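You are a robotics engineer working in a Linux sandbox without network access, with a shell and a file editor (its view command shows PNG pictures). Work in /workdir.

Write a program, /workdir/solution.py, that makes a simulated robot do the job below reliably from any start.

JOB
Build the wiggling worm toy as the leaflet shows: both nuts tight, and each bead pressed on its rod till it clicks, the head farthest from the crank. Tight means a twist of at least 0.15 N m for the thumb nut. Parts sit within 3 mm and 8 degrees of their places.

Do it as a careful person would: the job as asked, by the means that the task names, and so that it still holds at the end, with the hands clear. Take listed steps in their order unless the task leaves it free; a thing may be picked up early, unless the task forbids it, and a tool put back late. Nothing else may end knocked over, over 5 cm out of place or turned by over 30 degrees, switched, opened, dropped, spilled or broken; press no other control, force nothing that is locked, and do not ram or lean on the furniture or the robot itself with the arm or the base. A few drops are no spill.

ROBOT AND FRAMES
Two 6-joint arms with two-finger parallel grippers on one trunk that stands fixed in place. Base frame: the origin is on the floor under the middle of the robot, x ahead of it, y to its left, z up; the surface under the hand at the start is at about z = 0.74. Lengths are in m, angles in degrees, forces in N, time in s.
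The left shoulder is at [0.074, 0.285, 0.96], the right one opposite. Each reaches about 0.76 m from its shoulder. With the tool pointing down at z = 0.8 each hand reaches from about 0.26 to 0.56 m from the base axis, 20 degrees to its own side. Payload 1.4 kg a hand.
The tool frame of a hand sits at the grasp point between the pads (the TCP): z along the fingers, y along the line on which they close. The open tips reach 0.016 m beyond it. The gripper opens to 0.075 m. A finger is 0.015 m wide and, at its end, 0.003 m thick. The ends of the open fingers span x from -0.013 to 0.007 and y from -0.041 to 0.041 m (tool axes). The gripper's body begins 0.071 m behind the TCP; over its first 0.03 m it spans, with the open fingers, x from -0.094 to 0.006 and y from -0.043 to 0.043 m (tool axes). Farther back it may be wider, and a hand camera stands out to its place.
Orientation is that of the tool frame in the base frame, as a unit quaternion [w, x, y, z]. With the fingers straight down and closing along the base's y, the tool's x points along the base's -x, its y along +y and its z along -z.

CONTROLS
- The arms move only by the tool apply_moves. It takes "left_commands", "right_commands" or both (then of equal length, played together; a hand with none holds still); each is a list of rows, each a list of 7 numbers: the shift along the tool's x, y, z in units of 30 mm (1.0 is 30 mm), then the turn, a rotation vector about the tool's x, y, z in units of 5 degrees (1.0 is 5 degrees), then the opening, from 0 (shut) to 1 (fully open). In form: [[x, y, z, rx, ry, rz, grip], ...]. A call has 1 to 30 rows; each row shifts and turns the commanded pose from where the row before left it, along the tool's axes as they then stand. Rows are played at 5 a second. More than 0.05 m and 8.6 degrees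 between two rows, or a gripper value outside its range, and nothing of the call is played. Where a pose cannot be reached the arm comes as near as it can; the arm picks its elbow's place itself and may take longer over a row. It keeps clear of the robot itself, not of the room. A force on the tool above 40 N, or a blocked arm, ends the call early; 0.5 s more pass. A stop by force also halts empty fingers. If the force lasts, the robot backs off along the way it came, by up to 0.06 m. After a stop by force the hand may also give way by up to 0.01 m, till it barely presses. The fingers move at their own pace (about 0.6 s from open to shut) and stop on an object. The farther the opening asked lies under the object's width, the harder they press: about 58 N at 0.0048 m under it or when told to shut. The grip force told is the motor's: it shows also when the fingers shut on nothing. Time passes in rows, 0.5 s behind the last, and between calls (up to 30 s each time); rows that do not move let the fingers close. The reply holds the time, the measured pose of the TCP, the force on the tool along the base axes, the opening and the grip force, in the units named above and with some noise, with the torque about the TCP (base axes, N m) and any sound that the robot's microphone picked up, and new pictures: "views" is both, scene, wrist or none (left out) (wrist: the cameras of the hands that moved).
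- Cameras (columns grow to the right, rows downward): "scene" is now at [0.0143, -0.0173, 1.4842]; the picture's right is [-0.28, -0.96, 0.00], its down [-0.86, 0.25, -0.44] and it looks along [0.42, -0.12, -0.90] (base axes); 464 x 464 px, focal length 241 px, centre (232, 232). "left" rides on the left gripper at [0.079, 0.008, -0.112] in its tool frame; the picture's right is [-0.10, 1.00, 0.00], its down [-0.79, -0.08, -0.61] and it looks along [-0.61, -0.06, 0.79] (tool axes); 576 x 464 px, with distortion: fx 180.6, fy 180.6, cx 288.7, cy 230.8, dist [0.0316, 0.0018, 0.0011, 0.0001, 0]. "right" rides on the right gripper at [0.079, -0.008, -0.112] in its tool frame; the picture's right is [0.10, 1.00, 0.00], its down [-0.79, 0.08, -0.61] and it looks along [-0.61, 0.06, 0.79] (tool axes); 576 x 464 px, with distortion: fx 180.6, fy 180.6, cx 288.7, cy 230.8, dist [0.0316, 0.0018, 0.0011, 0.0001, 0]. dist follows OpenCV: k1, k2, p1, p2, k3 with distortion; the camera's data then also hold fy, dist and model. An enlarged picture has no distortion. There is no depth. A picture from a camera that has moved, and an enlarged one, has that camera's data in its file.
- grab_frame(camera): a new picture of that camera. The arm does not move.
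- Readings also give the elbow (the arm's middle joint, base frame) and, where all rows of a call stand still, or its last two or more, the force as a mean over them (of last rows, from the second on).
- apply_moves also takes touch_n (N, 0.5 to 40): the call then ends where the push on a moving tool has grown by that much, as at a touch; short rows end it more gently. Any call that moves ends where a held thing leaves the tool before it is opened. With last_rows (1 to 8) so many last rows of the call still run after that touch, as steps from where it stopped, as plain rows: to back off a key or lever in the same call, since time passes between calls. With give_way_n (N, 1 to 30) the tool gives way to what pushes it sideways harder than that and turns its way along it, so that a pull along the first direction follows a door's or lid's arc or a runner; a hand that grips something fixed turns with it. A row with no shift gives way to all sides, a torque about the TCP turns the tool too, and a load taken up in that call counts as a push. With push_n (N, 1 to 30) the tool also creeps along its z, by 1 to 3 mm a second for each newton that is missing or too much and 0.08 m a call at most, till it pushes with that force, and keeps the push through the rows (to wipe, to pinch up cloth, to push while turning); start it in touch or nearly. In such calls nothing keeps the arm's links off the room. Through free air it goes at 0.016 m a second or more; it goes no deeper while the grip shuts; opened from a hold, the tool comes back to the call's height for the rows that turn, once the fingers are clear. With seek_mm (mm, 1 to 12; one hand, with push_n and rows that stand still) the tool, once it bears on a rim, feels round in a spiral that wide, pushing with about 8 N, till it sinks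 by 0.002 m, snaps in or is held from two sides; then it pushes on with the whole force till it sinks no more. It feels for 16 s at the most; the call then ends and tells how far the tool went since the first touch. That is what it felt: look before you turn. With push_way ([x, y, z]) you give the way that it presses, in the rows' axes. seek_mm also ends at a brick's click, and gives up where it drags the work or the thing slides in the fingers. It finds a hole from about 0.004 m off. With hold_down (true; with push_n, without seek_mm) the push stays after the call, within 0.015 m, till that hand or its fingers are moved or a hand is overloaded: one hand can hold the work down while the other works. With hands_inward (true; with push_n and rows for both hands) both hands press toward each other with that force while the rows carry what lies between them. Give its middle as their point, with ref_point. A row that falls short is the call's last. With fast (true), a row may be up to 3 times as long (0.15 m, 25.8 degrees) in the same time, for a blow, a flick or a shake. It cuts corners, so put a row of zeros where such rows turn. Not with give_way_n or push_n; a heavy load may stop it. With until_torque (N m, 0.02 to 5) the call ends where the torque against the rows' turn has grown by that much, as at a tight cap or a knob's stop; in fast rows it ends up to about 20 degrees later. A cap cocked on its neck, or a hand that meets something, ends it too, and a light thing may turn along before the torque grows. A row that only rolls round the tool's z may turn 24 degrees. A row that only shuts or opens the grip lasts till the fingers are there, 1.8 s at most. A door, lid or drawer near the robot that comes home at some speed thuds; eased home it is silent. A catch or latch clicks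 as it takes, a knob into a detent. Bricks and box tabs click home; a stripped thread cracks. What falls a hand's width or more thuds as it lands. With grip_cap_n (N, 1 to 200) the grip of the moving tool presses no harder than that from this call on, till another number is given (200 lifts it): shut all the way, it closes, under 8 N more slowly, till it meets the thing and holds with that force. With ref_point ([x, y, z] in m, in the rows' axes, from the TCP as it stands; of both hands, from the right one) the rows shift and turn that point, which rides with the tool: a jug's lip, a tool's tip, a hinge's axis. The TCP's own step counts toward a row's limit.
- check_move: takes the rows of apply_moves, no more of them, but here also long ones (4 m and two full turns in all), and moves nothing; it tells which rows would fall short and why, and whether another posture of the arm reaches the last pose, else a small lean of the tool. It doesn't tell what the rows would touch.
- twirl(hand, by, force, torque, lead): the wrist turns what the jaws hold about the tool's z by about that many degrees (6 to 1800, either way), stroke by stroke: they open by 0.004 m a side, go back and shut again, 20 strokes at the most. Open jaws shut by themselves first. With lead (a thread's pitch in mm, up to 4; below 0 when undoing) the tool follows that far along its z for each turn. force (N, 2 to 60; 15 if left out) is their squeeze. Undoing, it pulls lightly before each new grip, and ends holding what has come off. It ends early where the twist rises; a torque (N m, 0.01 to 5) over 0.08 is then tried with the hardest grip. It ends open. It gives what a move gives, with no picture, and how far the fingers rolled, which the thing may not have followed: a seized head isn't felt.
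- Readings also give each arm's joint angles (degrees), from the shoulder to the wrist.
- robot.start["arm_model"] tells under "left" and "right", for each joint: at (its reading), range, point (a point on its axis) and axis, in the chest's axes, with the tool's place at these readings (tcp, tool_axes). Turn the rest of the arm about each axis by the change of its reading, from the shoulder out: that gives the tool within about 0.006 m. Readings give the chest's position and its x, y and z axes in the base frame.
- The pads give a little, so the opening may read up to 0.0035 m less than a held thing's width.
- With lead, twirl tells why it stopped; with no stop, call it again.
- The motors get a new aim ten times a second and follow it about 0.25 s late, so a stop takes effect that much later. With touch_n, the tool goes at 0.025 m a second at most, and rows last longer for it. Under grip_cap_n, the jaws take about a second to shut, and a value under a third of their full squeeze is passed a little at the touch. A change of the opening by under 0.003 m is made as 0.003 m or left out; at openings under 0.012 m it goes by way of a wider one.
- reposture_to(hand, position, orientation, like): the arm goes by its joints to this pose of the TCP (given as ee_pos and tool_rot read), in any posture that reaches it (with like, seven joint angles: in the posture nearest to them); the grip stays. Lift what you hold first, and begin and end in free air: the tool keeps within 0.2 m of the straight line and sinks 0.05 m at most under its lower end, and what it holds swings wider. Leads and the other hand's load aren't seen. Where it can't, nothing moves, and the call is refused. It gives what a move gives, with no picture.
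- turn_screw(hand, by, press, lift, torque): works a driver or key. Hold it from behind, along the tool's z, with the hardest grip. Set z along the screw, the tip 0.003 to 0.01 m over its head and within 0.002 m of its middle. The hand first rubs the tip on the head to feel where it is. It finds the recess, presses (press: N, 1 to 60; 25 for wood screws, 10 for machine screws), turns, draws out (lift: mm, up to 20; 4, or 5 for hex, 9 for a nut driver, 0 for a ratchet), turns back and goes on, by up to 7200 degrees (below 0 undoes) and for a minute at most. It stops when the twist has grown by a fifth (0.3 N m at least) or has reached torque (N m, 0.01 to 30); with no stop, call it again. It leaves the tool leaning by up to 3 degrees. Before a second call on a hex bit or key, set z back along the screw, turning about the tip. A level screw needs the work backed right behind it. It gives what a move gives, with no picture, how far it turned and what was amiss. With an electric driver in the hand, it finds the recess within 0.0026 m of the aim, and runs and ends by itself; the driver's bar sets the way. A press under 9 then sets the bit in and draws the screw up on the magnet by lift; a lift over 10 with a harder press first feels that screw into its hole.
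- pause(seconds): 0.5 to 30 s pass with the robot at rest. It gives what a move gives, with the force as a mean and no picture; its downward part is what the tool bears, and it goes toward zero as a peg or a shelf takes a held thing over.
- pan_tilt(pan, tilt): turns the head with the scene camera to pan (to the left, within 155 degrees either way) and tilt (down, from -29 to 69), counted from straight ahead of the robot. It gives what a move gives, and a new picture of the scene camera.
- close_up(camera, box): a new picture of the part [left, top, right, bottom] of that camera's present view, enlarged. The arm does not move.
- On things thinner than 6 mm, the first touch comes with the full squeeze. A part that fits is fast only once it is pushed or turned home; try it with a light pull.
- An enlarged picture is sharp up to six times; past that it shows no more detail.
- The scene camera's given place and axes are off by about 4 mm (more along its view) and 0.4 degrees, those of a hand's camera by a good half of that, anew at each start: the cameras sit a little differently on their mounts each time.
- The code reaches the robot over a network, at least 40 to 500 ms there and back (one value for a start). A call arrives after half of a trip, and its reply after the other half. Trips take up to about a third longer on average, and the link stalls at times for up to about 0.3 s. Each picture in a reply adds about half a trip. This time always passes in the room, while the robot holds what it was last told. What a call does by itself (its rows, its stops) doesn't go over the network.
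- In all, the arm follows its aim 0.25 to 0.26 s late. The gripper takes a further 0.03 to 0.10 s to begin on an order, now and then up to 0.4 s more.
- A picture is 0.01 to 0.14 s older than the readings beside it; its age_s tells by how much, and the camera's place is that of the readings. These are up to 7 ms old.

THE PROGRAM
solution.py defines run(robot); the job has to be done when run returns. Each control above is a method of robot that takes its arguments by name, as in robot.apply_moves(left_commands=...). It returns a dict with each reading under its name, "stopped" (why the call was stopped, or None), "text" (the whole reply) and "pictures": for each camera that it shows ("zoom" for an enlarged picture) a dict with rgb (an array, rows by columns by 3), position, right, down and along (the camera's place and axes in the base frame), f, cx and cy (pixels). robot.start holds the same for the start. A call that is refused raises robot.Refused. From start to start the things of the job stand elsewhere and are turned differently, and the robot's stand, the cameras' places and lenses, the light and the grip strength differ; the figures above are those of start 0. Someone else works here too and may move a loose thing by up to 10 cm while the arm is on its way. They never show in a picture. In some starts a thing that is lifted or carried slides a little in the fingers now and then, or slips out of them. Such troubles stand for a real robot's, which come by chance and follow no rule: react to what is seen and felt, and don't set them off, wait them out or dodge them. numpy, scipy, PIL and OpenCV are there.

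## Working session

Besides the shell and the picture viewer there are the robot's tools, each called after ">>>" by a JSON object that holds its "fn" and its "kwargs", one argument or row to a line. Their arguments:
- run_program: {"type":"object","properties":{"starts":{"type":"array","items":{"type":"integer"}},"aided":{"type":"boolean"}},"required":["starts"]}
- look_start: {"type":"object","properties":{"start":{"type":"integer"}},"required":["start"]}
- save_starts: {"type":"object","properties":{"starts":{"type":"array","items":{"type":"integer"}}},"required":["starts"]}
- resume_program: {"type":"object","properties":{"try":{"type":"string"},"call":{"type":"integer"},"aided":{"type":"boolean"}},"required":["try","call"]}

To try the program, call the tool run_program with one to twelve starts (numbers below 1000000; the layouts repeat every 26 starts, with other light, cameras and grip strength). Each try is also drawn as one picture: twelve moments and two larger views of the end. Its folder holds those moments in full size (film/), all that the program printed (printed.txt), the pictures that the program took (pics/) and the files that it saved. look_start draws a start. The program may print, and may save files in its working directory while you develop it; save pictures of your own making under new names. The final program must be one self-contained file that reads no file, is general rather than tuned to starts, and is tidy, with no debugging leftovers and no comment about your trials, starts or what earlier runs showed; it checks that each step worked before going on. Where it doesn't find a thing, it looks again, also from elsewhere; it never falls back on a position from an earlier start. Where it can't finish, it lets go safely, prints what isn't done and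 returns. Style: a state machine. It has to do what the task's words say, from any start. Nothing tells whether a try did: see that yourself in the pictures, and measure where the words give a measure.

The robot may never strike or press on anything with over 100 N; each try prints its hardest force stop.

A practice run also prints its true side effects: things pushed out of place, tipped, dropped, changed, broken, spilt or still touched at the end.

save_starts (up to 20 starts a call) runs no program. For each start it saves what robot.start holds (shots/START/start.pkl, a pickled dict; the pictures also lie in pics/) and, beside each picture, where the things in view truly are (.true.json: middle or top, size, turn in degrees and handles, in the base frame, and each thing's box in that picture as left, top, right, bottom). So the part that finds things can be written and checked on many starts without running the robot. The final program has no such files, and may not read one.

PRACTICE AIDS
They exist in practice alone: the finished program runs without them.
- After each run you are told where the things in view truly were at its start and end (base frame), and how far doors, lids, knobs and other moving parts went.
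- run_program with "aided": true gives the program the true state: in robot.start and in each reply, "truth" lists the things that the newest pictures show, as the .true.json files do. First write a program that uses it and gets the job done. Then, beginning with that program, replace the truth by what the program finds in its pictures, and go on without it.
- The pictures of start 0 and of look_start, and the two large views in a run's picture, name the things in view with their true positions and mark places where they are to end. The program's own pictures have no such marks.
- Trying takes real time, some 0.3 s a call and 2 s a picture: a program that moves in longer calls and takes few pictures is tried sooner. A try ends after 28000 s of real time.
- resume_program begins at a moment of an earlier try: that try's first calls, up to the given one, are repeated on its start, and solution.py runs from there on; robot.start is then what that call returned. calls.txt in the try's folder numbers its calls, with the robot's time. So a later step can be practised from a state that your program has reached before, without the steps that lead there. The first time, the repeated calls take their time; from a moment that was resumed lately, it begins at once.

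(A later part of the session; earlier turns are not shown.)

```bash
cd /workdir; cat src/job.py | sed -n 420,740p
```

```text
                arm.move(top, 0.025, free=False)
        self.measure_load([arm.look()] + [self.toy_view() for _ in range(is_card)])
        return State.INSERT if plan.is_home else State.SET_DOWN

    def insert(self):
        """Carries the part to its place and feels it in."""
        arm, bench, (kind, place) = self.arm, self.bench, self.todo[0]
        self.tries["insert", kind, place] += 1
        as_held = Grips(stacked([arm.tool]), stacked([arm.in_hand]), self.plan.width, vec(0))
        plan = best_way_home(arm, self.room(), bench, self.part, place, as_held) or self.plan
        fitting = Fitting(arm, lambda: bench.home(kind, place, last_bit(kind, arm.in_hand)), plan.goal)
        rod = bench.fitted("rod", place) if kind in BEADS else None
        afar = [self.head.zoom(rod.pose.p, 0.2)] if rod else []
        arm.travel(self.room(), fitting.above(STAND_OFF[kind]))
        arm.sounds = ""
        for offset in OFFSETS:
            views = self.watch_toy()
            self.measure_load(views)
            if rod:
                bench.confirm((afar or views[1:]) + [views[0], arm.zoom(rod.pose @ (0.03 * EZ), 0.09)], rod)
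            afar = []
            if fitting.feel_in(offset) and self.measure_load(self.watch_toy()):
                if fitting.is_in(0.003) and np.abs(fitting.misses()[:, :2]).max() < (0.008 if rod else 0.005):
                    return State.RELEASE
            fitting.withdraw()
        raise Hindered("the part doesn't go in")

    def release(self):
        """Lets go of the part and sees whether it sits at its place."""
        self.let_go()
        self.bench.parts.remove(self.part)
        if not self.arrived(*self.todo[0]):
            raise Hindered("the part isn't seen at its place")
        return self.step_done() if self.part.kind in BEADS and self.arm.heard_snap else State.CHOOSE

    def set_down(self):
        """Lays the part where the plan has it. The card and a rod go back into what they stood in."""
        arm, part, there = self.arm, self.part, self.plan.goal
        fitting = Fitting(arm, lambda: (there, SOCKETS.get(part.kind, 0.0)), there)
        arm.travel(self.room(), backed(there @ arm.in_hand.inv(), LIFT))
        for offset in 2 * OFFSETS[1:]:
            self.measure_load([arm.look()])
            if fitting.feel_in(offset) if part.kind in SOCKETS else fitting.lay():
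                self.let_go()
                part.maybe_tipped, part.bad_grips = part.kind in BEADS, part.bad_grips[-2:]
                part.pose.p[2], self.tries["set down"] = there.p[2], 0
                return State.CHOOSE
            fitting.withdraw()
        raise Hindered("the part can't be set down")

    # ---- fastening it
    def reach_round(self, part, point, width, span):
        """Brings open fingers round a fitted part, at the upper end of a stroke that turns it."""
        self.stroke = best_stroke(self.arms, self.room(part), point, width, span)
        if self.stroke is None:
            raise Hindered("no hand can turn the part")
        log("   stroke", self.stroke.arm.side, self.stroke[1:])  # DEV
        self.use(self.stroke.arm)
        self.arm.travel(self.room(), backed(self.stroke.pose(point, self.stroke.high), LIFT), width)

    def slack(self):
        """How far the nut stands above the bar."""
        return self.part.pose.p[2] - self.bench.home("nut", self.part.place)[0].p[2]

    def nut_grip(self):
        return self.bench.home("nut", self.part.place)[0].p + (max(self.slack(), 0) + 0.005) * EZ

    def grip_nut(self, force):
        self.arm.grip(0, force)
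        if abs(self.arm.width - THICKNESS["nut"]) > 0.0035:
            raise Hindered("the fingers don't hold the nut")

    def screw(self):
        """Runs a nut down its stud with a light grip."""
        nut, width = self.part, THICKNESS["nut"] + 0.011
        self.reach_round(nut, self.nut_grip(), width, 120)
        arm, stroke = self.arm, self.stroke
        self.sits(nut)
        arm.move(stroke.pose(self.nut_grip(), stroke.high), 0.04)
        fresh = abs(self.slack() - PROUD["nut"]) < 0.001
        left = 360 * PROUD["nut"] / LEAD - 45 if fresh else 360 * (self.slack() - 0.0007) / LEAD
        for k in range(80):
            end = max(stroke.low, stroke.high - left)
            if stroke.high - end < 20 or self.tries["tighten", nut]:
                return State.TIGHTEN
            self.grip_nut(6)
            free = stroke.sweep(self.nut_grip(), stroke.high, end, free=False, until_torque=0.15)
            arm.grip(width)
            nut.pose = nut.pose.shifted((end - stroke.high) / 360 * LEAD * EZ)
            if k % 3 == 0 or left < 400 or not free:
                self.sits(nut)
            left = np.clip(left - (stroke.high - end), *(360 * (self.slack() + vec(-0.001, 0.0007)) / LEAD))
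            log("   stroke left", left, "slack", self.slack() * 1e3, free)  # DEV
            stroke.swing_back(self.nut_grip(), end)
            left = left if free or self.slack() > 0.001 else 0
        raise Hindered("the nut doesn't run down")

    def tighten(self):
        """Turns the nut on with a hard grip, bearing down on it, till the twist is well over what is asked."""
        arm, bench, stroke, twists = self.arm, self.bench, self.stroke, [0.0, 0.0]
        self.tries["tighten", self.part] += 1
        for _ in range(10):
            self.watch_toy()
            arm.settle(stroke.pose(self.nut_grip(), stroke.high))
            self.grip_nut(HARDEST)
            self.watch_toy()
            yaw, first = stroke.high, heading(bench.toy)
            arm.push([stroke.pose(self.nut_grip(), yaw)] * 4, BEARING)
            while yaw > stroke.low:
                yaw -= 7 if len(twists) > 4 and max(twists[-3:]) < 0.12 else 3
                arm.push([stroke.pose(self.nut_grip(), yaw)], BEARING, wait=5)
                twists.append((arm.moment + np.cross(arm.tool.p - self.nut_grip(), arm.force))[2])
                most = np.mean(sorted(twists)[-2:])
                dragged = not bench.track_toy([self.toy_view()]) or wrap(first - heading(bench.toy)) > 1.0
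                log("   twist", yaw, twists[-1], "dragged", wrap(first - heading(bench.toy)), "width", arm.width * 1e3, "hand", heading(arm.tool), arm.force, arm.reply[arm.side + "_gripper_force"], "true", truth_now(arm, self.nut_grip()))  # DEV
                if most > 0.31 or dragged:
                    arm.push([arm.tool] * 4, 0)
                    self.let_go()
                    if self.sits(self.part) and most > 0.26 and self.slack() < 0.0015:
                        return self.step_done()
                    raise Hindered("the nut isn't tight yet")
            arm.push([arm.tool] * 4, 0)
            arm.grip(THICKNESS["nut"] + 0.011)
            self.sits(self.part)
            stroke.swing_back(self.nut_grip(), yaw)
        raise Hindered("the nut doesn't get tight")

    def bear_on(self, bead, forces, enough):
        """Bears down on a bead with one force after the other till a test says that it is enough.
        Tells whether the bead is at its place afterwards."""
        arm, tool = best_pose(self.arms, self.room(bead), *presses(bead.pose.p), STRADDLE, 0.02)
        if arm is None:
            raise Hindered("no hand can press the bead")
        self.use(arm)
        log("   press", arm.side, arm.angles(tool).round(), "pitch", np.degrees(np.arcsin(-tool.R[2, :2])))  # DEV
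        arm.sounds, before = "", bead.pose.p
        arm.travel(self.room(), tool.shifted(0.015 * EZ), STRADDLE)
        self.sits(bead)
        tool = tool.shifted(bead.pose.p - before)
        arm.settle(tool.shifted(0.003 * EZ), 0.001, [CRADLE], 3)
        arm.move(tool.shifted(-0.001 * EZ), 0.015, free=False)
        lead = 0 * EZ
        for force in forces:
            arm.push([tool.shifted((arm.tool.p - tool.p) * EZ + lead)] * 2, force, CRADLE, 1)
            off = arm.tool @ CRADLE - tool @ CRADLE
            lead = np.clip(lead - 0.5 * off, -0.003, 0.003) * (1, 1, 0)
            if enough() or norm(off[:2]) > 0.009 or off[2] < -0.018:
                break
        log("   pressed", force, tool.R.T @ off * 1e3, arm.force, arm.width * 1e3, arm.sounds)  # DEV
        arm.push([tool.shifted((arm.tool.p - tool.p) * EZ)] * 4, 0, CRADLE, 1)
        arm.move(tool.shifted(0.02 * EZ), 0.04)
        self.bench.track_cams(self.watch_toy())
        return self.sits(bead)

    def press(self):
        """Presses a bead on its rod, harder and harder, till it clicks."""
        if not self.bear_on(self.part, (4, *range(8, 35, 2)), lambda: self.arm.heard_snap) and not self.arm.heard_snap:
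            self.bench.parts.remove(self.part)
            raise Hindered("the bead isn't on its rod")
        if not self.arm.heard_snap:
            if self.try_again(("press", self.part.place), 2):
                raise Hindered("the bead doesn't click")
            self.flaws.append(f"no click was heard from the bead on rod {self.part.place + 1}")
        return self.step_done()

    # ---- ending
    def offset(self, part, views):
        """How far a bead sways, nothing for another part that sits, or None if it isn't seen at its place.
        Where the head's views don't show it there, a hand looks."""
        bench = self.bench
        if not (bench.confirm(views, part) and bench.is_home(part)):
            if not (self.view_place(part.kind, part.place) and self.sits(part)):
                return None
            views = [self.arm.zoom(part.pose.p, ZOOM[part.kind])]
        return norm(bench.sway(views, part)) if part.kind in BEADS else 0.0

    def inspect(self):
        """With the hands clear, sees whether the camshaft stands as it did, the head looks ahead and all parts sit."""
        bench, parts = self.bench, [self.bench.fitted(*step) for step in STEPS]
        self.park(*self.arms)
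        views = [self.head.zoom(bench.toy @ mm(0, y, 90), 0.24) for y in (-70, 70)]
        bench.track_toy(views)
        bench.track_cams(views)
        bench.confirm(views, parts[-1])
        face = pose_by_eyes(views[1], parts[-1].pose.p)
        self.gaze = heading(bench.toy.inv() @ face) if face else 180
        log("   inspect phase", bench.phase, "face", self.gaze, "toy", (bench.site.inv() @ bench.toy).p * 1e3, heading(bench.site.inv() @ bench.toy))  # DEV
        dbg("inspect", views, toy=bench.toy, pts=[p.pose.p for p in bench.parts])  # DEV
        if abs(bench.phase) > 12 and self.try_again("align", 8):
            return State.ALIGN
        if abs(self.gaze) > 4.5 and self.try_again("face", 4):
            return State.FACE
        offsets = {part: self.offset(part, views) for part in parts}
        log("   offsets", vec(*(offsets[p] or -0.001 for p in sorted(parts[12:], key=lambda p: p.place))) * 1e3)  # DEV
        self.leaning = sorted((part for part in parts if (offsets[part] or 0) > 0.78 * SWAY), key=lambda part: part.place)
        if any(offsets[bead] > 0.88 * SWAY for bead in self.leaning) and self.try_again("straighten", 10):
            return State.STRAIGHTEN
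        self.park(*self.arms)
        flaws = self.flaws + ["the head isn't seen to look ahead"] * int(abs(self.gaze) > 8)
        flaws += [f"the {NAMES[part.kind].format(part.place + 1)} isn't seen at its place"
                  for part, offset in offsets.items() if offset is None or offset > SWAY]
        print("Not sure to be done: " + "; ".join(flaws) if flaws else "The toy is built.")
        return State.DONE

    def align(self):
        """Turns the camshaft back, where pressing has turned it, by bearing on a bead whose cam stands aside."""
        bench, side = self.bench, np.sign(self.bench.phase)
        sixths = max(int((abs(bench.phase) - 12) // 60), 0)

        def enough():
            bench.track_cams([self.arm.look(), self.toy_view()])
            return wrap(side * bench.phase - 60 * sixths) < 7

        self.bear_on(next(part for part in bench.parts if part.kind in BEADS and part.place == 3 + side * (1 - sixths)),
                     (4, *range(8, 30)), enough)
        return State.INSPECT

    def face(self):
        """Turns the head with its rod, stroke by stroke, till the eyes look ahead."""
        bench, head, width = self.bench, self.bench.fitted("head", 0), 2 * BEAD_R + 0.008
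        self.reach_round(head, head.pose.p, width, 60)
        arm, stroke, span = self.arm, self.stroke, self.stroke.high - self.stroke.low
        for k in range(24):
            views = self.watch_toy() + [arm.zoom(head.pose.p, ZOOM["head"])]
            bench.confirm(views, head)
            face, expected = pose_by_eyes(views[2], head.pose.p), self.gaze
            self.gaze = heading(bench.toy.inv() @ face) if face else expected
            log("   face", bool(face), self.gaze)  # DEV
            if abs(self.gaze) < 2.5:
                break
            sprung_back = np.clip(wrap(self.gaze - expected), -6, 6) if k else 0
            start, end = (stroke.low + stroke.high + np.clip(self.gaze + sprung_back, -span, span) * vec(1, -1)) / 2
            self.gaze += end - start
            arm.move(backed(stroke.pose(head.pose.p, start), LIFT))
            arm.settle(stroke.pose(head.pose.p, start), 0.0012, tries=3)
            arm.grip(0, 15)
            stroke.sweep(head.pose.p, start, end, free=False)
            arm.grip(width)
            arm.move(backed(stroke.pose(head.pose.p, end), LIFT))
        return State.INSPECT

    def straighten(self):
        """Swings a leaning rod upright about its hole, by its bead."""
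        bench, bead, width = self.bench, self.leaning.pop(0), 2 * BEAD_R + 0.01

        def swung(tool, middle):
            hole = bench.toy @ vec(0, ROD_Y[bead.place], BAR_TOP - BAR_HALF[2])
            return tool.turned(swing(middle - hole, EZ), hole)

        tools, costs = bead_grips(bead.pose.p)
        costs += np.minimum(*(arm.strain(swung(tools, bead.pose.p)) for arm in self.arms))
        arm, tool = best_pose(self.arms, self.room(bead), tools, costs, width, LIFT)
        if arm is None:
            raise Hindered("no hand can grip the bead")
        self.use(arm)
        log("   straighten", bead.place, arm.side, arm.angles(tool).round())  # DEV
        arm.travel(self.room(), backed(tool, LIFT), width)
        bench.sway(self.watch_toy()[1:] + [arm.zoom(bead.pose.p, ZOOM[bead.kind])], bead)
        tool = tool.shifted(bead.pose.p - tool @ PAD)
        arm.move(tool, 0.04)
        arm.look()
        if arm.settle(tool, 0.0006) < 0.002:
            arm.grip(0, 10)
            held, lead = (arm.tool.inv() @ bead.pose.p) * (1, 0, 1), 0.001 * EZ
            upright = swung(arm.tool, arm.tool @ held)
            arm.move(upright.shifted(lead), 0.006, free=False)
            arm.look()
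            for _ in range(2):
                miss = (upright @ held - arm.tool @ held) * (1, 1, 0)
                log("   led", miss * 1e3, np.degrees(rotvec(arm.tool.R @ upright.R.T)), arm.width * 1e3)  # DEV
                if norm(miss) > 0.0007:
                    lead = lead + 0.6 * miss
                    arm.move(upright.shifted(lead), free=False)
            arm.grip(width)
        arm.move(backed(arm.tool, LIFT))
        return State.STRAIGHTEN if self.leaning else State.INSPECT

    def recover(self):
        """After a slip or a hindrance: frees the hand and takes up the work again."""
        arm = self.arm
        if not self.bench or not all(hand.is_calibrated for hand in self.arms):
            return State.SURVEY if self.try_again("survey", 2) else State.GIVE_UP
        if self.plan and self.part:
            self.part.bad_grips.append(self.plan.tool.R)
        if arm.has_lost_load:
            log("   slipped at", self.bench.toy.inv() @ arm.load.p * 1e3)  # DEV
            arm.held.pose = arm.load
            self.bench.parts.remove(arm.held)
            arm.held = None
            dbg("slipped", [arm.look(), self.toy_view()], toy=self.bench.toy, pose=self.part.pose)  # DEV
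        if arm.held and self.plan.is_home and self.try_again(("go on", self.part), 3 if arm.held.kind == "card" else 1):
            return State.INSERT
        if arm.held:
            spot = arm.held.kind in ROUND_KINDS and nearest_rest(arm, self.bench, self.plan.goal.R)
            self.plan = self.plan._replace(goal=spot or self.plan.tool @ self.plan.in_hand, is_home=False)
            return State.SET_DOWN if self.try_again("set down", 4) else State.GIVE_UP
        if not self.try_again("troubles", MOST_TROUBLES):
            return State.GIVE_UP
        if arm.opening == 0:
            self.let_go()
        self.park(*self.arms)
        self.bench.track_toy([self.toy_view()])
        return State.CHOOSE

    def give_up(self):
        """Tells what isn't done, lowers a held part on to what is under it and draws the hands back."""
        print("Not done:", ", ".join(NAMES[kind].format(place + 1) for kind, place in self.todo) or "the last check")
        arm = self.arm
        if arm.held and not arm.has_lost_load:
            way = stacked(arm.tool.shifted(-drop * EZ) for drop in np.arange(0, 0.4, 0.002))
            arm.move(way[np.argmax(arm.gaps(self.room(), way) < 0.001)], 0.04, free=False)
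            self.let_go()
        arm.held = None
        self.park(*self.arms)
        return State.DONE


def run(robot):
    if dev_run(robot):  # DEV
        return  # DEV
    Job(robot).run()
```

```bash
cd /workdir; cat src/plan.py
```

```text
# ---------------------------------------------------------------- choosing a grip
Grips = collections.namedtuple("Grips", "tools in_hand width costs")
Plan = collections.namedtuple("Plan", "arm tool in_hand width goal is_home cost")
ROUND = [turn(EZ, a) for a in range(0, 360, 15)]
LIFT = 0.032
STRADDLE, CRADLE = 0.02, mm(0.75, 0, 25.8)  # opening of fingertips that press on a bead, and its middle in the tool's axes
STAND_OFF = {"card": 0.012, "bar": 0.012, "nut": 0.012, "rod": 0.012, **{kind: 0.022 for kind in BEADS}}


def holds(part):
    """Where a part may be pinched, in its own axes: thickness, and a list of (point, closing line, cost)."""
    up = part.pose.R[2]
    if part.kind == "card":
        return 0.003, [(vec(0, k * TOOTH, 0.026), s * EX, 0.4 * abs(k)) for k in range(-3, 4) for s in (1, -1)]
    if part.kind == "bar":
        way = EX if abs(up[2]) > abs(up[0]) else EZ
        return 2 * BAR_HALF @ way, [(0.015 * k * EY, s * way, 0.5 * abs(k)) for k in range(-2, 3) for s in (1, -1)]
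    if part.kind == "nut":
        return 0.025, [(0 * EZ, R[:, 0], 0.0) for R in ROUND[1::2]]
    if part.kind == "rod" and abs(up[2]) > 0.9:
        return 2 * ROD_R, [(0.025 * np.sign(up[2]) * EZ, R[:, 0], 0.0) for R in ROUND]
    if part.kind == "rod":
        return 2 * ROD_R, [(z * EZ, s * unit(np.cross(up, EZ)), 0.0) for z in mm(20, -20) for s in (1, -1)]
    ways = [(part.pose.R.T @ R @ turn(EY, lean)[:, 0], abs(lean) / 15) for R in ROUND for lean in (0, 10, -10, 20, -20)]
    return 2 * BEAD_R, [(0 * EZ, way, cost + abs(way[2])) for way, cost in ways if abs(way[2]) < 0.65]


def leaned(part, point, lean):
    """The pose that a part takes between pads that lean, the point at which they then hold it, and the cost.
    Leaned beyond its play the card has to ride up in its holder, and is pinched low and near its end for that."""
    beyond, slant = max(abs(lean) - CARD_PLAY, 0), angle(part.pose.R[:, 0], EZ) - 90 if part.kind == "card" else 0
    pose = Pose().turned(turn(EY, lean - slant), mm(0, 0, 5)).shifted(beyond * mm(-0.55 * np.sign(lean), 0, 0.55))
    cost = (abs(lean) - 0.6 * beyond) / 5 + min(beyond, 5) * (1.2 - 12 * abs(point[1]))
    return part.pose @ pose, point - beyond * mm(0, 0, 0.9), cost


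def grips(bench, part):
    """All poses of a hand that take a part; the fingertips stay just off the mat."""
    width, places = holds(part)
    pitches = np.arange(-32, 70, 2 if part.kind == "nut" else 6)
    pitched = stacked(Pose(turn(EY, -pitch)) @ Pose(None, -PAD) for pitch in pitches)
    leans = {"card": range(-22, 23, 2), "bar": (0, 6, -6)}.get(part.kind, (0,))
    level, gripped, costs = [], [], []
    for (upright, way, cost), lean in itertools.product(places, leans):
        pose, point, lean_cost = leaned(part, upright, lean)
        y = pose.R @ way
        if abs(y[2]) < 0.6:
            level.append(Pose(hanging(y), pose @ point))
            gripped.append(pose)
            costs.append(cost + lean_cost)
    i, k = np.indices((len(level), len(pitches))).reshape(2, -1)
    tools = stacked(level)[i] @ pitched[k]
    tips = tools @ [(x, s * (width / 2 + 0.005), z) for x, _, z in FINGER_FACE for s in (1, -1)]
    rise = np.max(bench.floor_under(tips, -0.003) - tips[..., 2] + 0.0015, 1, initial=0)
    tools, keep = tools.shifted(np.outer(rise, EZ)), rise < 0.0065
    costs = np.array(costs)[i] + ((pitches[k] - 22) / 35) ** 2
    for R in part.bad_grips:
        costs += 2 * np.exp(-4 * np.sum((tools.R - R) ** 2, (1, 2)))
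    return Grips(tools[keep], (tools.inv() @ stacked(gripped)[i])[keep], width, costs[keep])


def easiest(arm, room, tools, costs, width, rise, to_beat=np.inf):
    """Cost and index of the easiest of many poses of a hand, each of which has a cost of its own."""
    bounds, best = costs + (arm.strain(tools) + arm.strain(backed(tools, rise))) / 2, (to_beat, None)
    order = np.argsort(bounds)
    for first in range(0, len(order), 300):
        some = order[first:first + 300]
        if bounds[some[0]] >= best[0]:
            break
        totals = costs[some] + arm.effort(room, tools[some], width, rise)
        if totals.min() < best[0]:
            best = totals.min(), some[np.argmin(totals)]
    return best


def last_bit(kind, in_hand):
    """How far short of its seat a part is let go. A card that is held low slides the rest of the way down its slots."""
    return np.clip(0.025 - (in_hand.inv() @ PAD)[..., 2], 0, 0.0125) * (kind == "card")


def best_way_home(arm, room, bench, part, place, options, to_beat=np.inf):
    """The easiest pair of a grip and a pose in which a part is right at its place, or None."""
    home, entry = bench.home(part.kind, place)
    spins = ROUND[:1] if part.kind in ("card", "bar") else ROUND
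    if part.kind in ("nut", "rod", "bar") and part.pose.R[2, 2] < 0.6:
        spins = spins + [R @ DOWN for R in spins]
    goals = home @ stacked(map(Pose, spins))
    i, k = np.nonzero(np.isfinite(options.costs[:, None] + np.zeros(len(spins))))
    tools = (goals[k] @ options.in_hand.inv()[i]).shifted(np.outer(last_bit(part.kind, options.in_hand)[i], EZ))
    costs = options.costs[i] + (tools.R[:, 2, 1] / 0.25) ** 2 + 10 * np.maximum(tools.R[:, 2, 2] + 0.45, 0)
    cost, n = easiest(arm, room, tools, costs, options.width + 0.003, entry + STAND_OFF[part.kind], to_beat)
    if n is None:
        return None
    return Plan(arm, options.tools[i[n]], options.in_hand[i[n]], options.width, goals[k[n]], True, cost)


def arm_grips(arm, room, bench, part, options):
    """The grips with what they cost an arm, which has to get to them and to see the part before it takes it."""
    costs = options.costs + arm.effort(room, options.tools, options.width + 0.012, LIFT)
    live = np.isfinite(costs)
    eyes = backed(options.tools[live], LIFT) @ arm.mount.p
    costs[live] += 4 * bench.hidden_share(part.pose @ BULK[part.kind][0], eyes, part)
    return options._replace(costs=costs)


def best_plan(arms, bench, part, place, *gone):
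    """The easiest way to take a part and bring it to its place, or None."""
    room, options, best = bench.room(part, *gone), grips(bench, part), None
    for arm in arms:
        to_beat = best.cost if best else np.inf
        taking = arm_grips(arm, room, bench, part, options)
        best = best_way_home(arm, room, bench, part, place, taking, to_beat) or best
    return best


def pinch(point, yaw, pitch, pad=PAD):
    """Pose of a hand whose pads are at a point."""
    return Pose(tool_axes(yaw, pitch), point) @ Pose(None, -pad)


class Stroke(collections.namedtuple("Stroke", "arm pitch low high")):
    """The yaws between which an arm can turn something about the vertical."""

    def pose(self, point, yaw):
        return pinch(point, yaw, self.pitch)

    def sweep(self, point, start, end, **options):
        yaws = np.linspace(start, end, int(abs(end - start) / 8.1) + 2)[1:]
        return self.arm.follow(self.arm.angles(self.pose(point, yaws)), **options)

    def swing_back(self, point, start):
        """Brings open fingers back to the upper end, lifted so that their tips catch on nothing."""
        lifted = self.pose(point + 0.004 * EZ, np.linspace(start, self.high, int((self.high - start) / 8.1) + 2))
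        self.arm.follow(self.arm.angles(stacked([*lifted, self.pose(point, self.high)])))


def best_stroke(arms, room, point, width, span):
    """How to turn something at a point about the vertical, by a span (degrees) at a time if there is room."""
    yaws, best = np.arange(-270, 271, 10), (np.inf, None)
    for arm, pitch in itertools.product(arms, range(4, 65, 6)):
        efforts = arm.effort(room, pinch(point, yaws, pitch), width, LIFT)
        for n in range(2, int(span / 10) + 3):
            worst = np.lib.stride_tricks.sliding_window_view(efforts, n + 1).max(1)
            cost, i = worst.min() + ((pitch - 22) / 35) ** 2 + max(span - 10 * n, 0) / 15, np.argmin(worst)
            if cost < best[0]:
                best = cost, Stroke(arm, pitch, yaws[i], yaws[i + n])
    return best[1]


def best_pose(arms, room, tools, costs, width, rise):
    """The arm and the pose, out of many with their costs, that is easiest to get to; or two Nones."""
    best = (np.inf, None, None)
    for arm in arms:
        swings = np.linalg.norm(tools.R - arm.tool.R, axis=(1, 2))
        way = 3 * np.linalg.norm(tools.p - arm.tool.p, axis=1) + 0.4 * swings
        cost, n = easiest(arm, room, tools, costs + way, width, rise, best[0])
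        best = best if n is None else (cost, arm, tools[n])
    return best[1:]


def all_round(point, best_pitch, pad=PAD):
    """Poses of a hand from all sides of a point, and costs for their being steeper or flatter than is best."""
    yaws, pitches = combinations(range(0, 360, 15), range(-14, 65, 6))
    return pinch(point, yaws, pitches, pad), ((pitches - best_pitch) / 25) ** 2


def presses(point):
    """Poses of a hand whose fingertips' ends lie level on a bead at a point, like two rails, and their costs."""
    yaws, pitches, leans = combinations(range(0, 360, 15), (-3, 0, 3, 6), range(-32, 33, 4))
    return Pose(tool_axes(yaws, pitches, leans), point) @ Pose(None, -CRADLE), (pitches / 4) ** 2 + (leans / 18) ** 2


def bead_grips(point):
    """Poses of a hand that pinches a bead at a point from above, and their costs."""
    yaws, pitches, leans = combinations(range(0, 360, 10), range(10, 47, 6), range(-30, 31, 6))
    return Pose(tool_axes(yaws, pitches, leans), point) @ Pose(None, -PAD), ((pitches - 26) / 20) ** 2 + (leans / 18) ** 2


def free_spots(bench, part):
    """Free spots of the mat for a round part's middle."""
    spots = bench.site @ stacked(Pose(None, mm(x, y, 0)) for x in range(-155, 86, 60) for y in range(-290, 161, 50))
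    berth = np.vstack([np.c_[ring(0.012 * EZ, EZ, r, 12)[:, :3], [0.01] * 12] for r in (0.012, 0.032)])
    free = bench.room(part).clearance(moved_balls(spots, berth)) > 0.001
    return spots.p[free] + (NUT_HALF if part.kind == "nut" else BEAD_FLAT) * EZ


def nearest_rest(arm, bench, R):
    """The easiest pose in which to lay a held round part on a free spot, tilted as R is; or None."""
    goals = stacked(Pose(spin @ R, point) for point in free_spots(bench, arm.held) for spin in ROUND)
    tool = best_pose([arm], bench.room(arm.held), goals @ arm.in_hand.inv(), 0.0, arm.width + 0.012, LIFT)[1]
    return tool and tool @ arm.in_hand


def best_rest(arms, bench, part, place):
    """The easiest way to move a round part to a spot from where it is handy for its place, or None.
    A bead that can't be stood up in one go is left on its side, where the hand has room to tip it further."""
    room, options, best = bench.room(part), grips(bench, part), None
    points, tipped = free_spots(bench, part), angle(part.pose.R[:, 2], EZ)
    plans = [best_plan(arms, bench, Part(part.kind, Pose(None, point)), place, part) for point in points]
    points, onward = np.repeat(points, len(ROUND), 0), np.repeat([plan.cost if plan else 10 for plan in plans], len(ROUND))
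    stable = vec(*(tilt for tilt in BEAD_RESTS if tilt <= max(tipped - 20, 0)))

    def at_spots(pitch):
        R = np.resize(ROUND, (len(points), 3, 3)) @ tool_axes(0, pitch)
        return Pose(R, np.maximum(points, (-9, -9, MAT_Z + 0.011))) @ Pose(None, -PAD)

    for arm in arms:
        taking, costs, width = arm_grips(arm, room, bench, part, options).costs, onward, options.width + 0.012
        if tipped > 100:
            costs = np.minimum(sum(arm.effort(room, at_spots(pitch), width, LIFT) for pitch in (-26, 44)), 10)
        for pitch in range(-32, 57, 4):
            cost, n = easiest(arm, room, at_spots(pitch), costs, width, LIFT)
            if n is None:
                continue
            R = at_spots(pitch).R[n] @ options.in_hand.R
            tilts = np.degrees(np.arccos(np.clip(R[:, 2, 2:], -1, 1)))
            totals = cost + taking + np.min(((tilts - stable) / 7) ** 2 + stable / 8, 1)
            i = np.argmin(totals)
            if totals[i] < (best.cost if best else np.inf):
                goal = Pose(R[i], points[n] + 0.001 * (tilts[i] > 5) * EZ)
                best = Plan(arm, options.tools[i], options.in_hand[i], options.width, goal, False, totals[i])
    return best
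```

```bash
cd /workdir; grep -n "pressed\|   press " runs/039_start162/log.txt | cut -c1-200; echo; grep -n "inspect phase\|offsets\|sway" runs/039_start172/log.txt | cut -c1-220 | head -60
```

```text
663:[805 1418]    press right [ 38.  49.  49.  69.  93. -63.] pitch [-0. 12.]
669:[819 1442]    pressed 14 [-0.56  0.93  7.98] [ 1.   2.6 11.8] 21.1 snap
711:[858 1492]    press right [ 32.  46.  56.  69.  92. -55.] pitch [0. 8.]
717:[871 1514]    pressed 16 [-0.04  0.97  7.14] [ 0.1  0.4 14.1] 21.1 snap
761:[913 1569]    press right [ 25.  42.  61.  69.  93. -46.] pitch [0. 8.]
767:[924 1588]    pressed 8 [ 1.99  9.71 20.15] [0.3 0.4 1.6] 26.6 snap
818:[969 1664]    press right [ 17.  42.  61.  73.  91. -40.] pitch [0. 4.]
824:[984 1688]    pressed 16 [3.82 2.87 5.92] [ 1.1  0.2 14.7] 20.2 snap
867:[1026 1745]    press right [ 36.  47.  54.  67.  95. -51.] pitch [ 0. 12.]
873:[1037 1763]    pressed 10 [-0.94  0.64  5.42] [-2.2 -0.7  8.1] 20.2 snap
915:[1076 1816]    press right [ 29.  42.  63.  67.  92. -57.] pitch [0. 8.]
921:[1086 1832]    pressed 10 [0.15 0.64 5.26] [1.2 1.6 9. ] 20.5 snap
964:[1126 1887]    press right [ 21.  42.  60.  73.  91. -50.] pitch [0. 4.]
970:[1138 1906]    pressed 10 [-0.11 -1.79  4.79] [-3.  -1.9  7.1] 20.8 snap
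1064:[1240 2074]    press left [ 41.  47.  51.  66.  92. -78.] pitch [  0. -12.]
1070:[1251 2093]    pressed 10 [-0.12 -2.88  5.46] [-2.4  1.   8.9] 20.5 snap

1056:[1264 1870]    inspect phase 5.69 face -9.157 toy [-12.53  -1.23   0.  ] -1.671
1077:[1281 1896]    inspect phase 25.818 face 0.571 toy [-12.53  -1.15   0.  ] -1.688
1100:[1303 1924]    inspect phase 5.474 face 0.589 toy [-12.51  -1.23   0.  ] -1.688
1127:[1303 1924]    sway 1 [-3.53  0.6 ] 0.966 112  rod [-1.1  0. ] t3
1130:[1303 1924]    sway 3 [-2.62  3.76] 0.938 135  rod [-0.4  1. ] t5
1133:[1303 1924]    sway 5 [-3.12  0.42] 0.951 137  rod [-0.7  1. ] t4 bead [-3.7 -0. ] t4
1136:[1303 1924]    sway 7 [-3.74 -0.4 ] 0.944 68  rod [-1. -0.] t3 bead [-3. -0.] t3
1139:[1303 1924]    sway 2 [-2.86  3.13] 0.958 136  rod [-0.3  1. ] t4 bead [-2.3  3. ] t4
1142:[1303 1924]    sway 4 [-3.4   3.98] 0.958 138  rod [-0.6  1. ] t5
1145:[1303 1924]    sway 6 [3.27 0.15] 1.0 117  rod [ 1.1 -0. ] t2
1148:[1303 1924]    sway 0 [-1.94  0.67] 0.556 40  rod [-1.  1.] t2 bead [-2.  0.] t2
1149:[1303 1924]    offsets [2.05 3.61 4.27 4.58 5.26 3.18 3.27 3.8 ]
1154:[1308 1936]    sway 1 [-3.86  0.5 ] 0.946 87  rod [-1.3  0. ] t3
1163:[1322 1952]    sway 2 [-3.23  2.8 ] 0.955 85  rod [-0.4  1. ] t4 bead [-2.4  3. ] t4
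1172:[1335 1967]    sway 3 [-2.86  2.7 ] 0.703 64  rod [-0.4  1. ] t5
1181:[1350 1984]    sway 4 [-3.13  2.05] 0.778 77  rod [-0.6  1. ] t4
1190:[1365 2001]    sway 5 [-3.49 -1.41] 0.844 92  rod [-0.7 -0. ] t4 bead [-3.7 -1. ] t4
1199:[1381 2020]    sway 6 [ 2.9  -0.27] 0.809 72  rod [ 1.2 -0. ] t2
1208:[1397 2038]    sway 7 [-3.59  0.03] 0.845 60  rod [-1. -0.] t3 bead [-3. -0.] t3
1219:[1409 2056]    inspect phase 5.474 face 0.51 toy [-12.53  -1.19   0.  ] -1.7
1246:[1409 2056]    sway 1 [-2.38  0.71] 0.922 107  rod [-0.2  1. ] t2
1249:[1409 2056]    sway 3 [0.75 0.74] 0.931 134  rod [0.6 1. ] t0
1252:[1409 2056]    sway 5 [1.33 1.07] 0.903 130  rod [1.3 1. ] t0 bead [1.3 1. ] t0
1255:[1409 2056]    sway 7 [-1.97  0.21] 0.972 70  rod [-1.  1.] t2 bead [-2. -0.] t2
1258:[1409 2056]    sway 2 [-1.84  1.19] 0.938 135  rod [-0.3  1. ] t2 bead [-1.3  1. ] t2
1261:[1409 2056]    sway 4 [-2.99 -1.47] 0.965 137  rod [-0.6 -0. ] t4
1264:[1409 2056]    sway 6 [-1.51  0.54] 0.933 111  rod [-0.8 -0. ] t2
1267:[1409 2056]    sway 0 [-2.42  1.12] 0.597 43  rod [-1.  1.] t3 bead [-2.  1.] t3
1268:[1409 2056]    offsets [2.67 2.54 2.24 1.05 3.37 1.78 1.6  2.04]
1273:[1413 2066]    sway 0 [-2.86  0.32] 0.618 68  rod [-1.2  1. ] t3 bead [-2.2  1. ] t3
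1282:[1426 2080]    sway 1 [-2.93  0.58] 0.947 89  rod [-0.2  1. ] t2
1291:[1440 2097]    sway 4 [-3.21 -2.1 ] 0.818 90  rod [-0.6 -0. ] t4
1302:[1455 2118]    inspect phase 5.931 face -1.348 toy [-12.55  -1.16   0.  ] -1.694
1329:[1455 2118]    sway 1 [-3.56  0.95] 0.895 102  rod [-1.2  1. ] t3
1332:[1455 2118]    sway 3 [1.24 0.82] 0.875 126  rod [0.6 1. ] t0
1335:[1455 2118]    sway 5 [1.29 1.1 ] 0.913 126  rod [1.3 1. ] t0 bead [1.3 1. ] t0
1338:[1455 2118]    sway 7 [-2.63 -0.  ] 0.958 69  rod [-1.  1.] t2 bead [-2. -0.] t2
1341:[1455 2118]    sway 2 [-2.25  1.34] 0.931 134  rod [-0.3  1. ] t3 bead [-2.3  1. ] t3
1344:[1455 2118]    sway 4 [-3.03  1.4 ] 0.931 134  rod [-0.6  1. ] t4
1347:[1455 2118]    sway 6 [-1.76  0.5 ] 0.908 108  rod [-0.8 -0. ] t2
1350:[1455 2118]    sway 0 [-1.81  1.05] 0.597 43  rod [-0.  1.] t2 bead [-2.  1.] t2
1351:[1455 2118]    offsets [2.09 3.73 2.67 1.49 3.38 1.77 1.83 2.68]
1356:[1459 2128]    sway 1 [-3.69  0.96] 0.968 90  rod [-1.2  1. ] t3
1365:[1475 2146]    sway 2 [-2.65  1.29] 0.892 83  rod [-0.3  1. ] t3 bead [-2.3  1. ] t3
1374:[1490 2163]    sway 4 [-3.04  0.85] 0.81 81  rod [-0.6  1. ] t3
1383:[1505 2181]    sway 7 [-2.65  0.16] 0.899 89  rod [-0.6  0.9] t3 bead [-2.6 -0.1] t3
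1394:[1518 2201]    inspect phase 6.501 face -1.481 toy [-12.54  -1.21   0.  ] -1.675
1421:[1518 2201]    sway 1 [-3.5   0.68] 0.957 111  rod [-1.1  1. ] t3
1424:[1518 2201]    sway 3 [1.54 1.  ] 0.861 124  rod [0.6 1. ] t1
1427:[1518 2201]    sway 5 [1.26 1.28] 0.91 131  rod [1.3 1. ] t0 bead [1.3 1. ] t0
1430:[1518 2201]    sway 7 [-2.55  0.41] 0.958 69  rod [-1.  1.] t2 bead [-2.  1.] t2
1433:[1518 2201]    sway 2 [-1.62  0.69] 0.958 138  rod [-0.3  1. ] t2 bead [-1.3  1. ] t2
1436:[1518 2201]    sway 4 [-1.15  0.62] 0.965 139  rod [0.4 1. ] t2
1439:[1518 2201]    sway 6 [-2.18  0.37] 0.932 109  rod [-0.9 -0. ] t2
1442:[1518 2201]    sway 0 [-2.2   1.13] 0.639 46  rod [-1.  1.] t2 bead [-2.  1.] t2
1443:[1518 2201]    offsets [2.47 3.62 1.85 1.84 1.44 1.89 2.21 2.65]
1448:[1522 2210]    sway 0 [-2.64  0.18] 0.545 60  rod [-1.1  1. ] t2 bead [-2.1  1. ] t2
1457:[1538 2228]    sway 1 [-3.76  0.58] 0.958 91  rod [-1.2  1. ] t3
1466:[1550 2243]    sway 7 [-2.69  0.46] 0.945 86  rod [-0.7  0.9] t3 bead [-2.7  0.9] t3
1477:[1562 2261]    inspect phase 6.411 face -1.599 toy [-12.53  -1.24   0.  ] -1.671
```

```bash
cd /workdir; cat tools/sv.py; sed -n 1,136p src/dev.py
```

```text
import re,sys,glob
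for d in sorted(glob.glob('/workdir/runs/'+sys.argv[1])):
    print('==',d[-7:]); row={}; st=None; done=set()
    for l in open(d+'/log.txt'):
        m=re.match(r'\[\d+ \d+\] ([A-Z]+) ',l)
        if m: st=m[1]
        m=re.search(r' straighten (\d) (.)',l)
        if m: done.add((int(m[1]),m[2]))
        m=re.search(r' sway (\d) \[ *(\S+) +(\S+?) *\]',l)
        if m and st=='INSPECT': row[int(m[1])]=(float(m[2]),float(m[3]))
        m=re.search(r' inspect .*phase (\S+)',l)
        if m:
            D=dict(done)
            print(' '.join(f"{D.get(i,' ')}{row[i][0]:4.1f},{row[i][1]:4.1f}" if i in row else ' '*10 for i in range(8)),m[1][:4]); row={}; done=set()


import os, pickle, sys, time
np.set_printoptions(precision=2, suppress=True, linewidth=200, legacy="1.25")
_LOG = {"f": None, "n": 0, "calls": 0, "t": 0.0, "truth": None}


def log(*a):
    a = [round(float(x), 3) if isinstance(x, (float, np.floating)) else x for x in a]
    print(f"[{_LOG['calls']} {_LOG['t']:.0f}]", *a, file=_LOG["f"] or sys.stdout, flush=True)


class Spy:
    def __init__(self, robot):
        self._r = robot
        _LOG["f"] = open("log.txt", "w")
        _LOG["truth"] = robot.start.get("truth")
        os.makedirs("dbg", exist_ok=True)

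    def __getattr__(self, name):
        f = getattr(self._r, name)
        if name in ("start", "Refused"):
            return f

        def call(**kw):
            r = f(**kw)
            _LOG["calls"] += 1
            _LOG["t"] = r.get("t", _LOG["t"])
            if r.get("truth"):
                _LOG["truth"] = r["truth"]
                for t in r["truth"]:
                    if t["name"] == "thumb nut" and 0.84 < t["centre"][2] < 0.856:
                        nuts = _LOG.setdefault("nuts", [])
                        n = next((n for n in nuts if norm(n[0] - t["centre"]) < 0.05), None)
                        if n is None:
                            nuts.append([np.array(t["centre"]), t["yaw"], 0.0])
                        else:
                            n[1], n[2] = t["yaw"], n[2] + wrap(n[1] - t["yaw"])
            known = ("t:", "stops so far", "left_", "right_", "chest", "head pan", "left joints", "right joints")
            extra = [l for l in r["text"].splitlines() if not l.startswith(known)]
            if extra and name not in ("close_up", "pan_tilt", "grab_frame"):
                log("   TEXT", " | ".join(extra)[:400])
            return r
        return call


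def dbg(tag, views, fit=None, pts=None, **extra):
    """Saves views (with poses) for offline work."""
    views = views if isinstance(views, (list, tuple)) else [views]
    if _LOG["f"] is None:
        return
    out = []
    for v in views:
        marks = None
        if fit is not None and getattr(fit, "count", 0):
            k = 0
            for w, rows, found in fit.marks:
                if w is v:
                    marks = (found, fit.good[k:k + len(rows)])
                k += len(rows)
        out.append(dict(jpg=cv2.imencode(".jpg", v.rgb[..., ::-1], [cv2.IMWRITE_JPEG_QUALITY, 96, cv2.IMWRITE_JPEG_SAMPLING_FACTOR, cv2.IMWRITE_JPEG_SAMPLING_FACTOR_444])[1], f=v.f, c=v.c, R=v.pose.R, p=v.pose.p,
                        blocked=np.packbits(v.blocked > 0.5), marks=marks, pts=pts))
    extra = {k: (v.R, v.p) if isinstance(v, Pose) else v for k, v in extra.items()}
    pickle.dump((out, extra), open(f"dbg/{_LOG['calls']:04d}_{tag}.pkl", "wb"))


def truth_near(p):
    T = _LOG["truth"]
    if not T:
        return None
    t = min(T, key=lambda t: norm(np.array(t["centre"]) - p))
    return t["name"], (np.array(t["centre"]) - p) * 1e3, {k: v for k, v in t.items() if k in ("yaw", "tilt", "turn")}


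def truth_now(arm, p):
    if not _LOG["truth"]:
        return None
    return truth_near(p)[2], next((n[2] for n in _LOG.get("nuts", []) if norm(n[0] - p) < 0.05), None)


def true_sway(bench, i):
    T = _LOG["truth"] or []
    bar = next((t for t in T if t["name"] == "guide bar"), None)
    if not bar:
        return ""
    off = np.array(bar["centre"]) - bench.home("bar", 0)[0].p
    axis = bench.home("rod", i)[0].p + off
    near = [t for t in T if norm((np.array(t["centre"]) - axis)[:2]) < 0.012 and t is not bar]
    return " ".join(f"{t['name'][-4:]} {((np.array(t['centre']) - axis)[:2] * 1e3).round(1)} t{t.get('tilt')}" for t in near)


RESUME, ONLY, STOP_AT = None, None, None


def _module():
    import types
    m = types.ModuleType(__name__)
    m.__dict__.update(globals())
    sys.modules[__name__] = m


def dev_hook(job, state):
    if state is State.CHOOSE:
        _module()

        class P(pickle.Pickler):
            def persistent_id(self, o):
                return "robot" if isinstance(o, Spy) else "refused" if o is job.troubles[2] else "big" if isinstance(o, np.ndarray) and o.size > 1e5 else None
        os.makedirs("ck", exist_ok=True)
        P(open(f"ck/{_LOG['calls']}.pkl", "wb")).dump(job)
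        if job.todo and job.todo[0] == STOP_AT:
            state = State.GIVE_UP
    if os.path.exists("/workdir/STOP") or os.path.exists("STOP"):
        raise SystemExit
    log(state.name, job.todo[:1] if state is State.CHOOSE else "")
    return state


def dev_run(robot):
    robot = Spy(robot)
    resume = RESUME and robot.start["t"] > 0
    if resume:
        _module()

        class U(pickle.Unpickler):
            def persistent_load(self, i):
                return robot if i == "robot" else robot.Refused if i == "refused" else None
        _LOG["calls"], Bench.leeway = RESUME[1], 0.0
        job = U(open(f"/workdir/runs/{RESUME[0]}/ck/{RESUME[1]}.pkl", "rb")).load()
    else:
        job = Job(robot)
    if ONLY:
        job.todo = [s for s in job.todo if ONLY(*s)]
    job.run(State.CHOOSE if resume else State.SURVEY)
    log("END", job.todo, "cpu", time.process_time())
    return True
```

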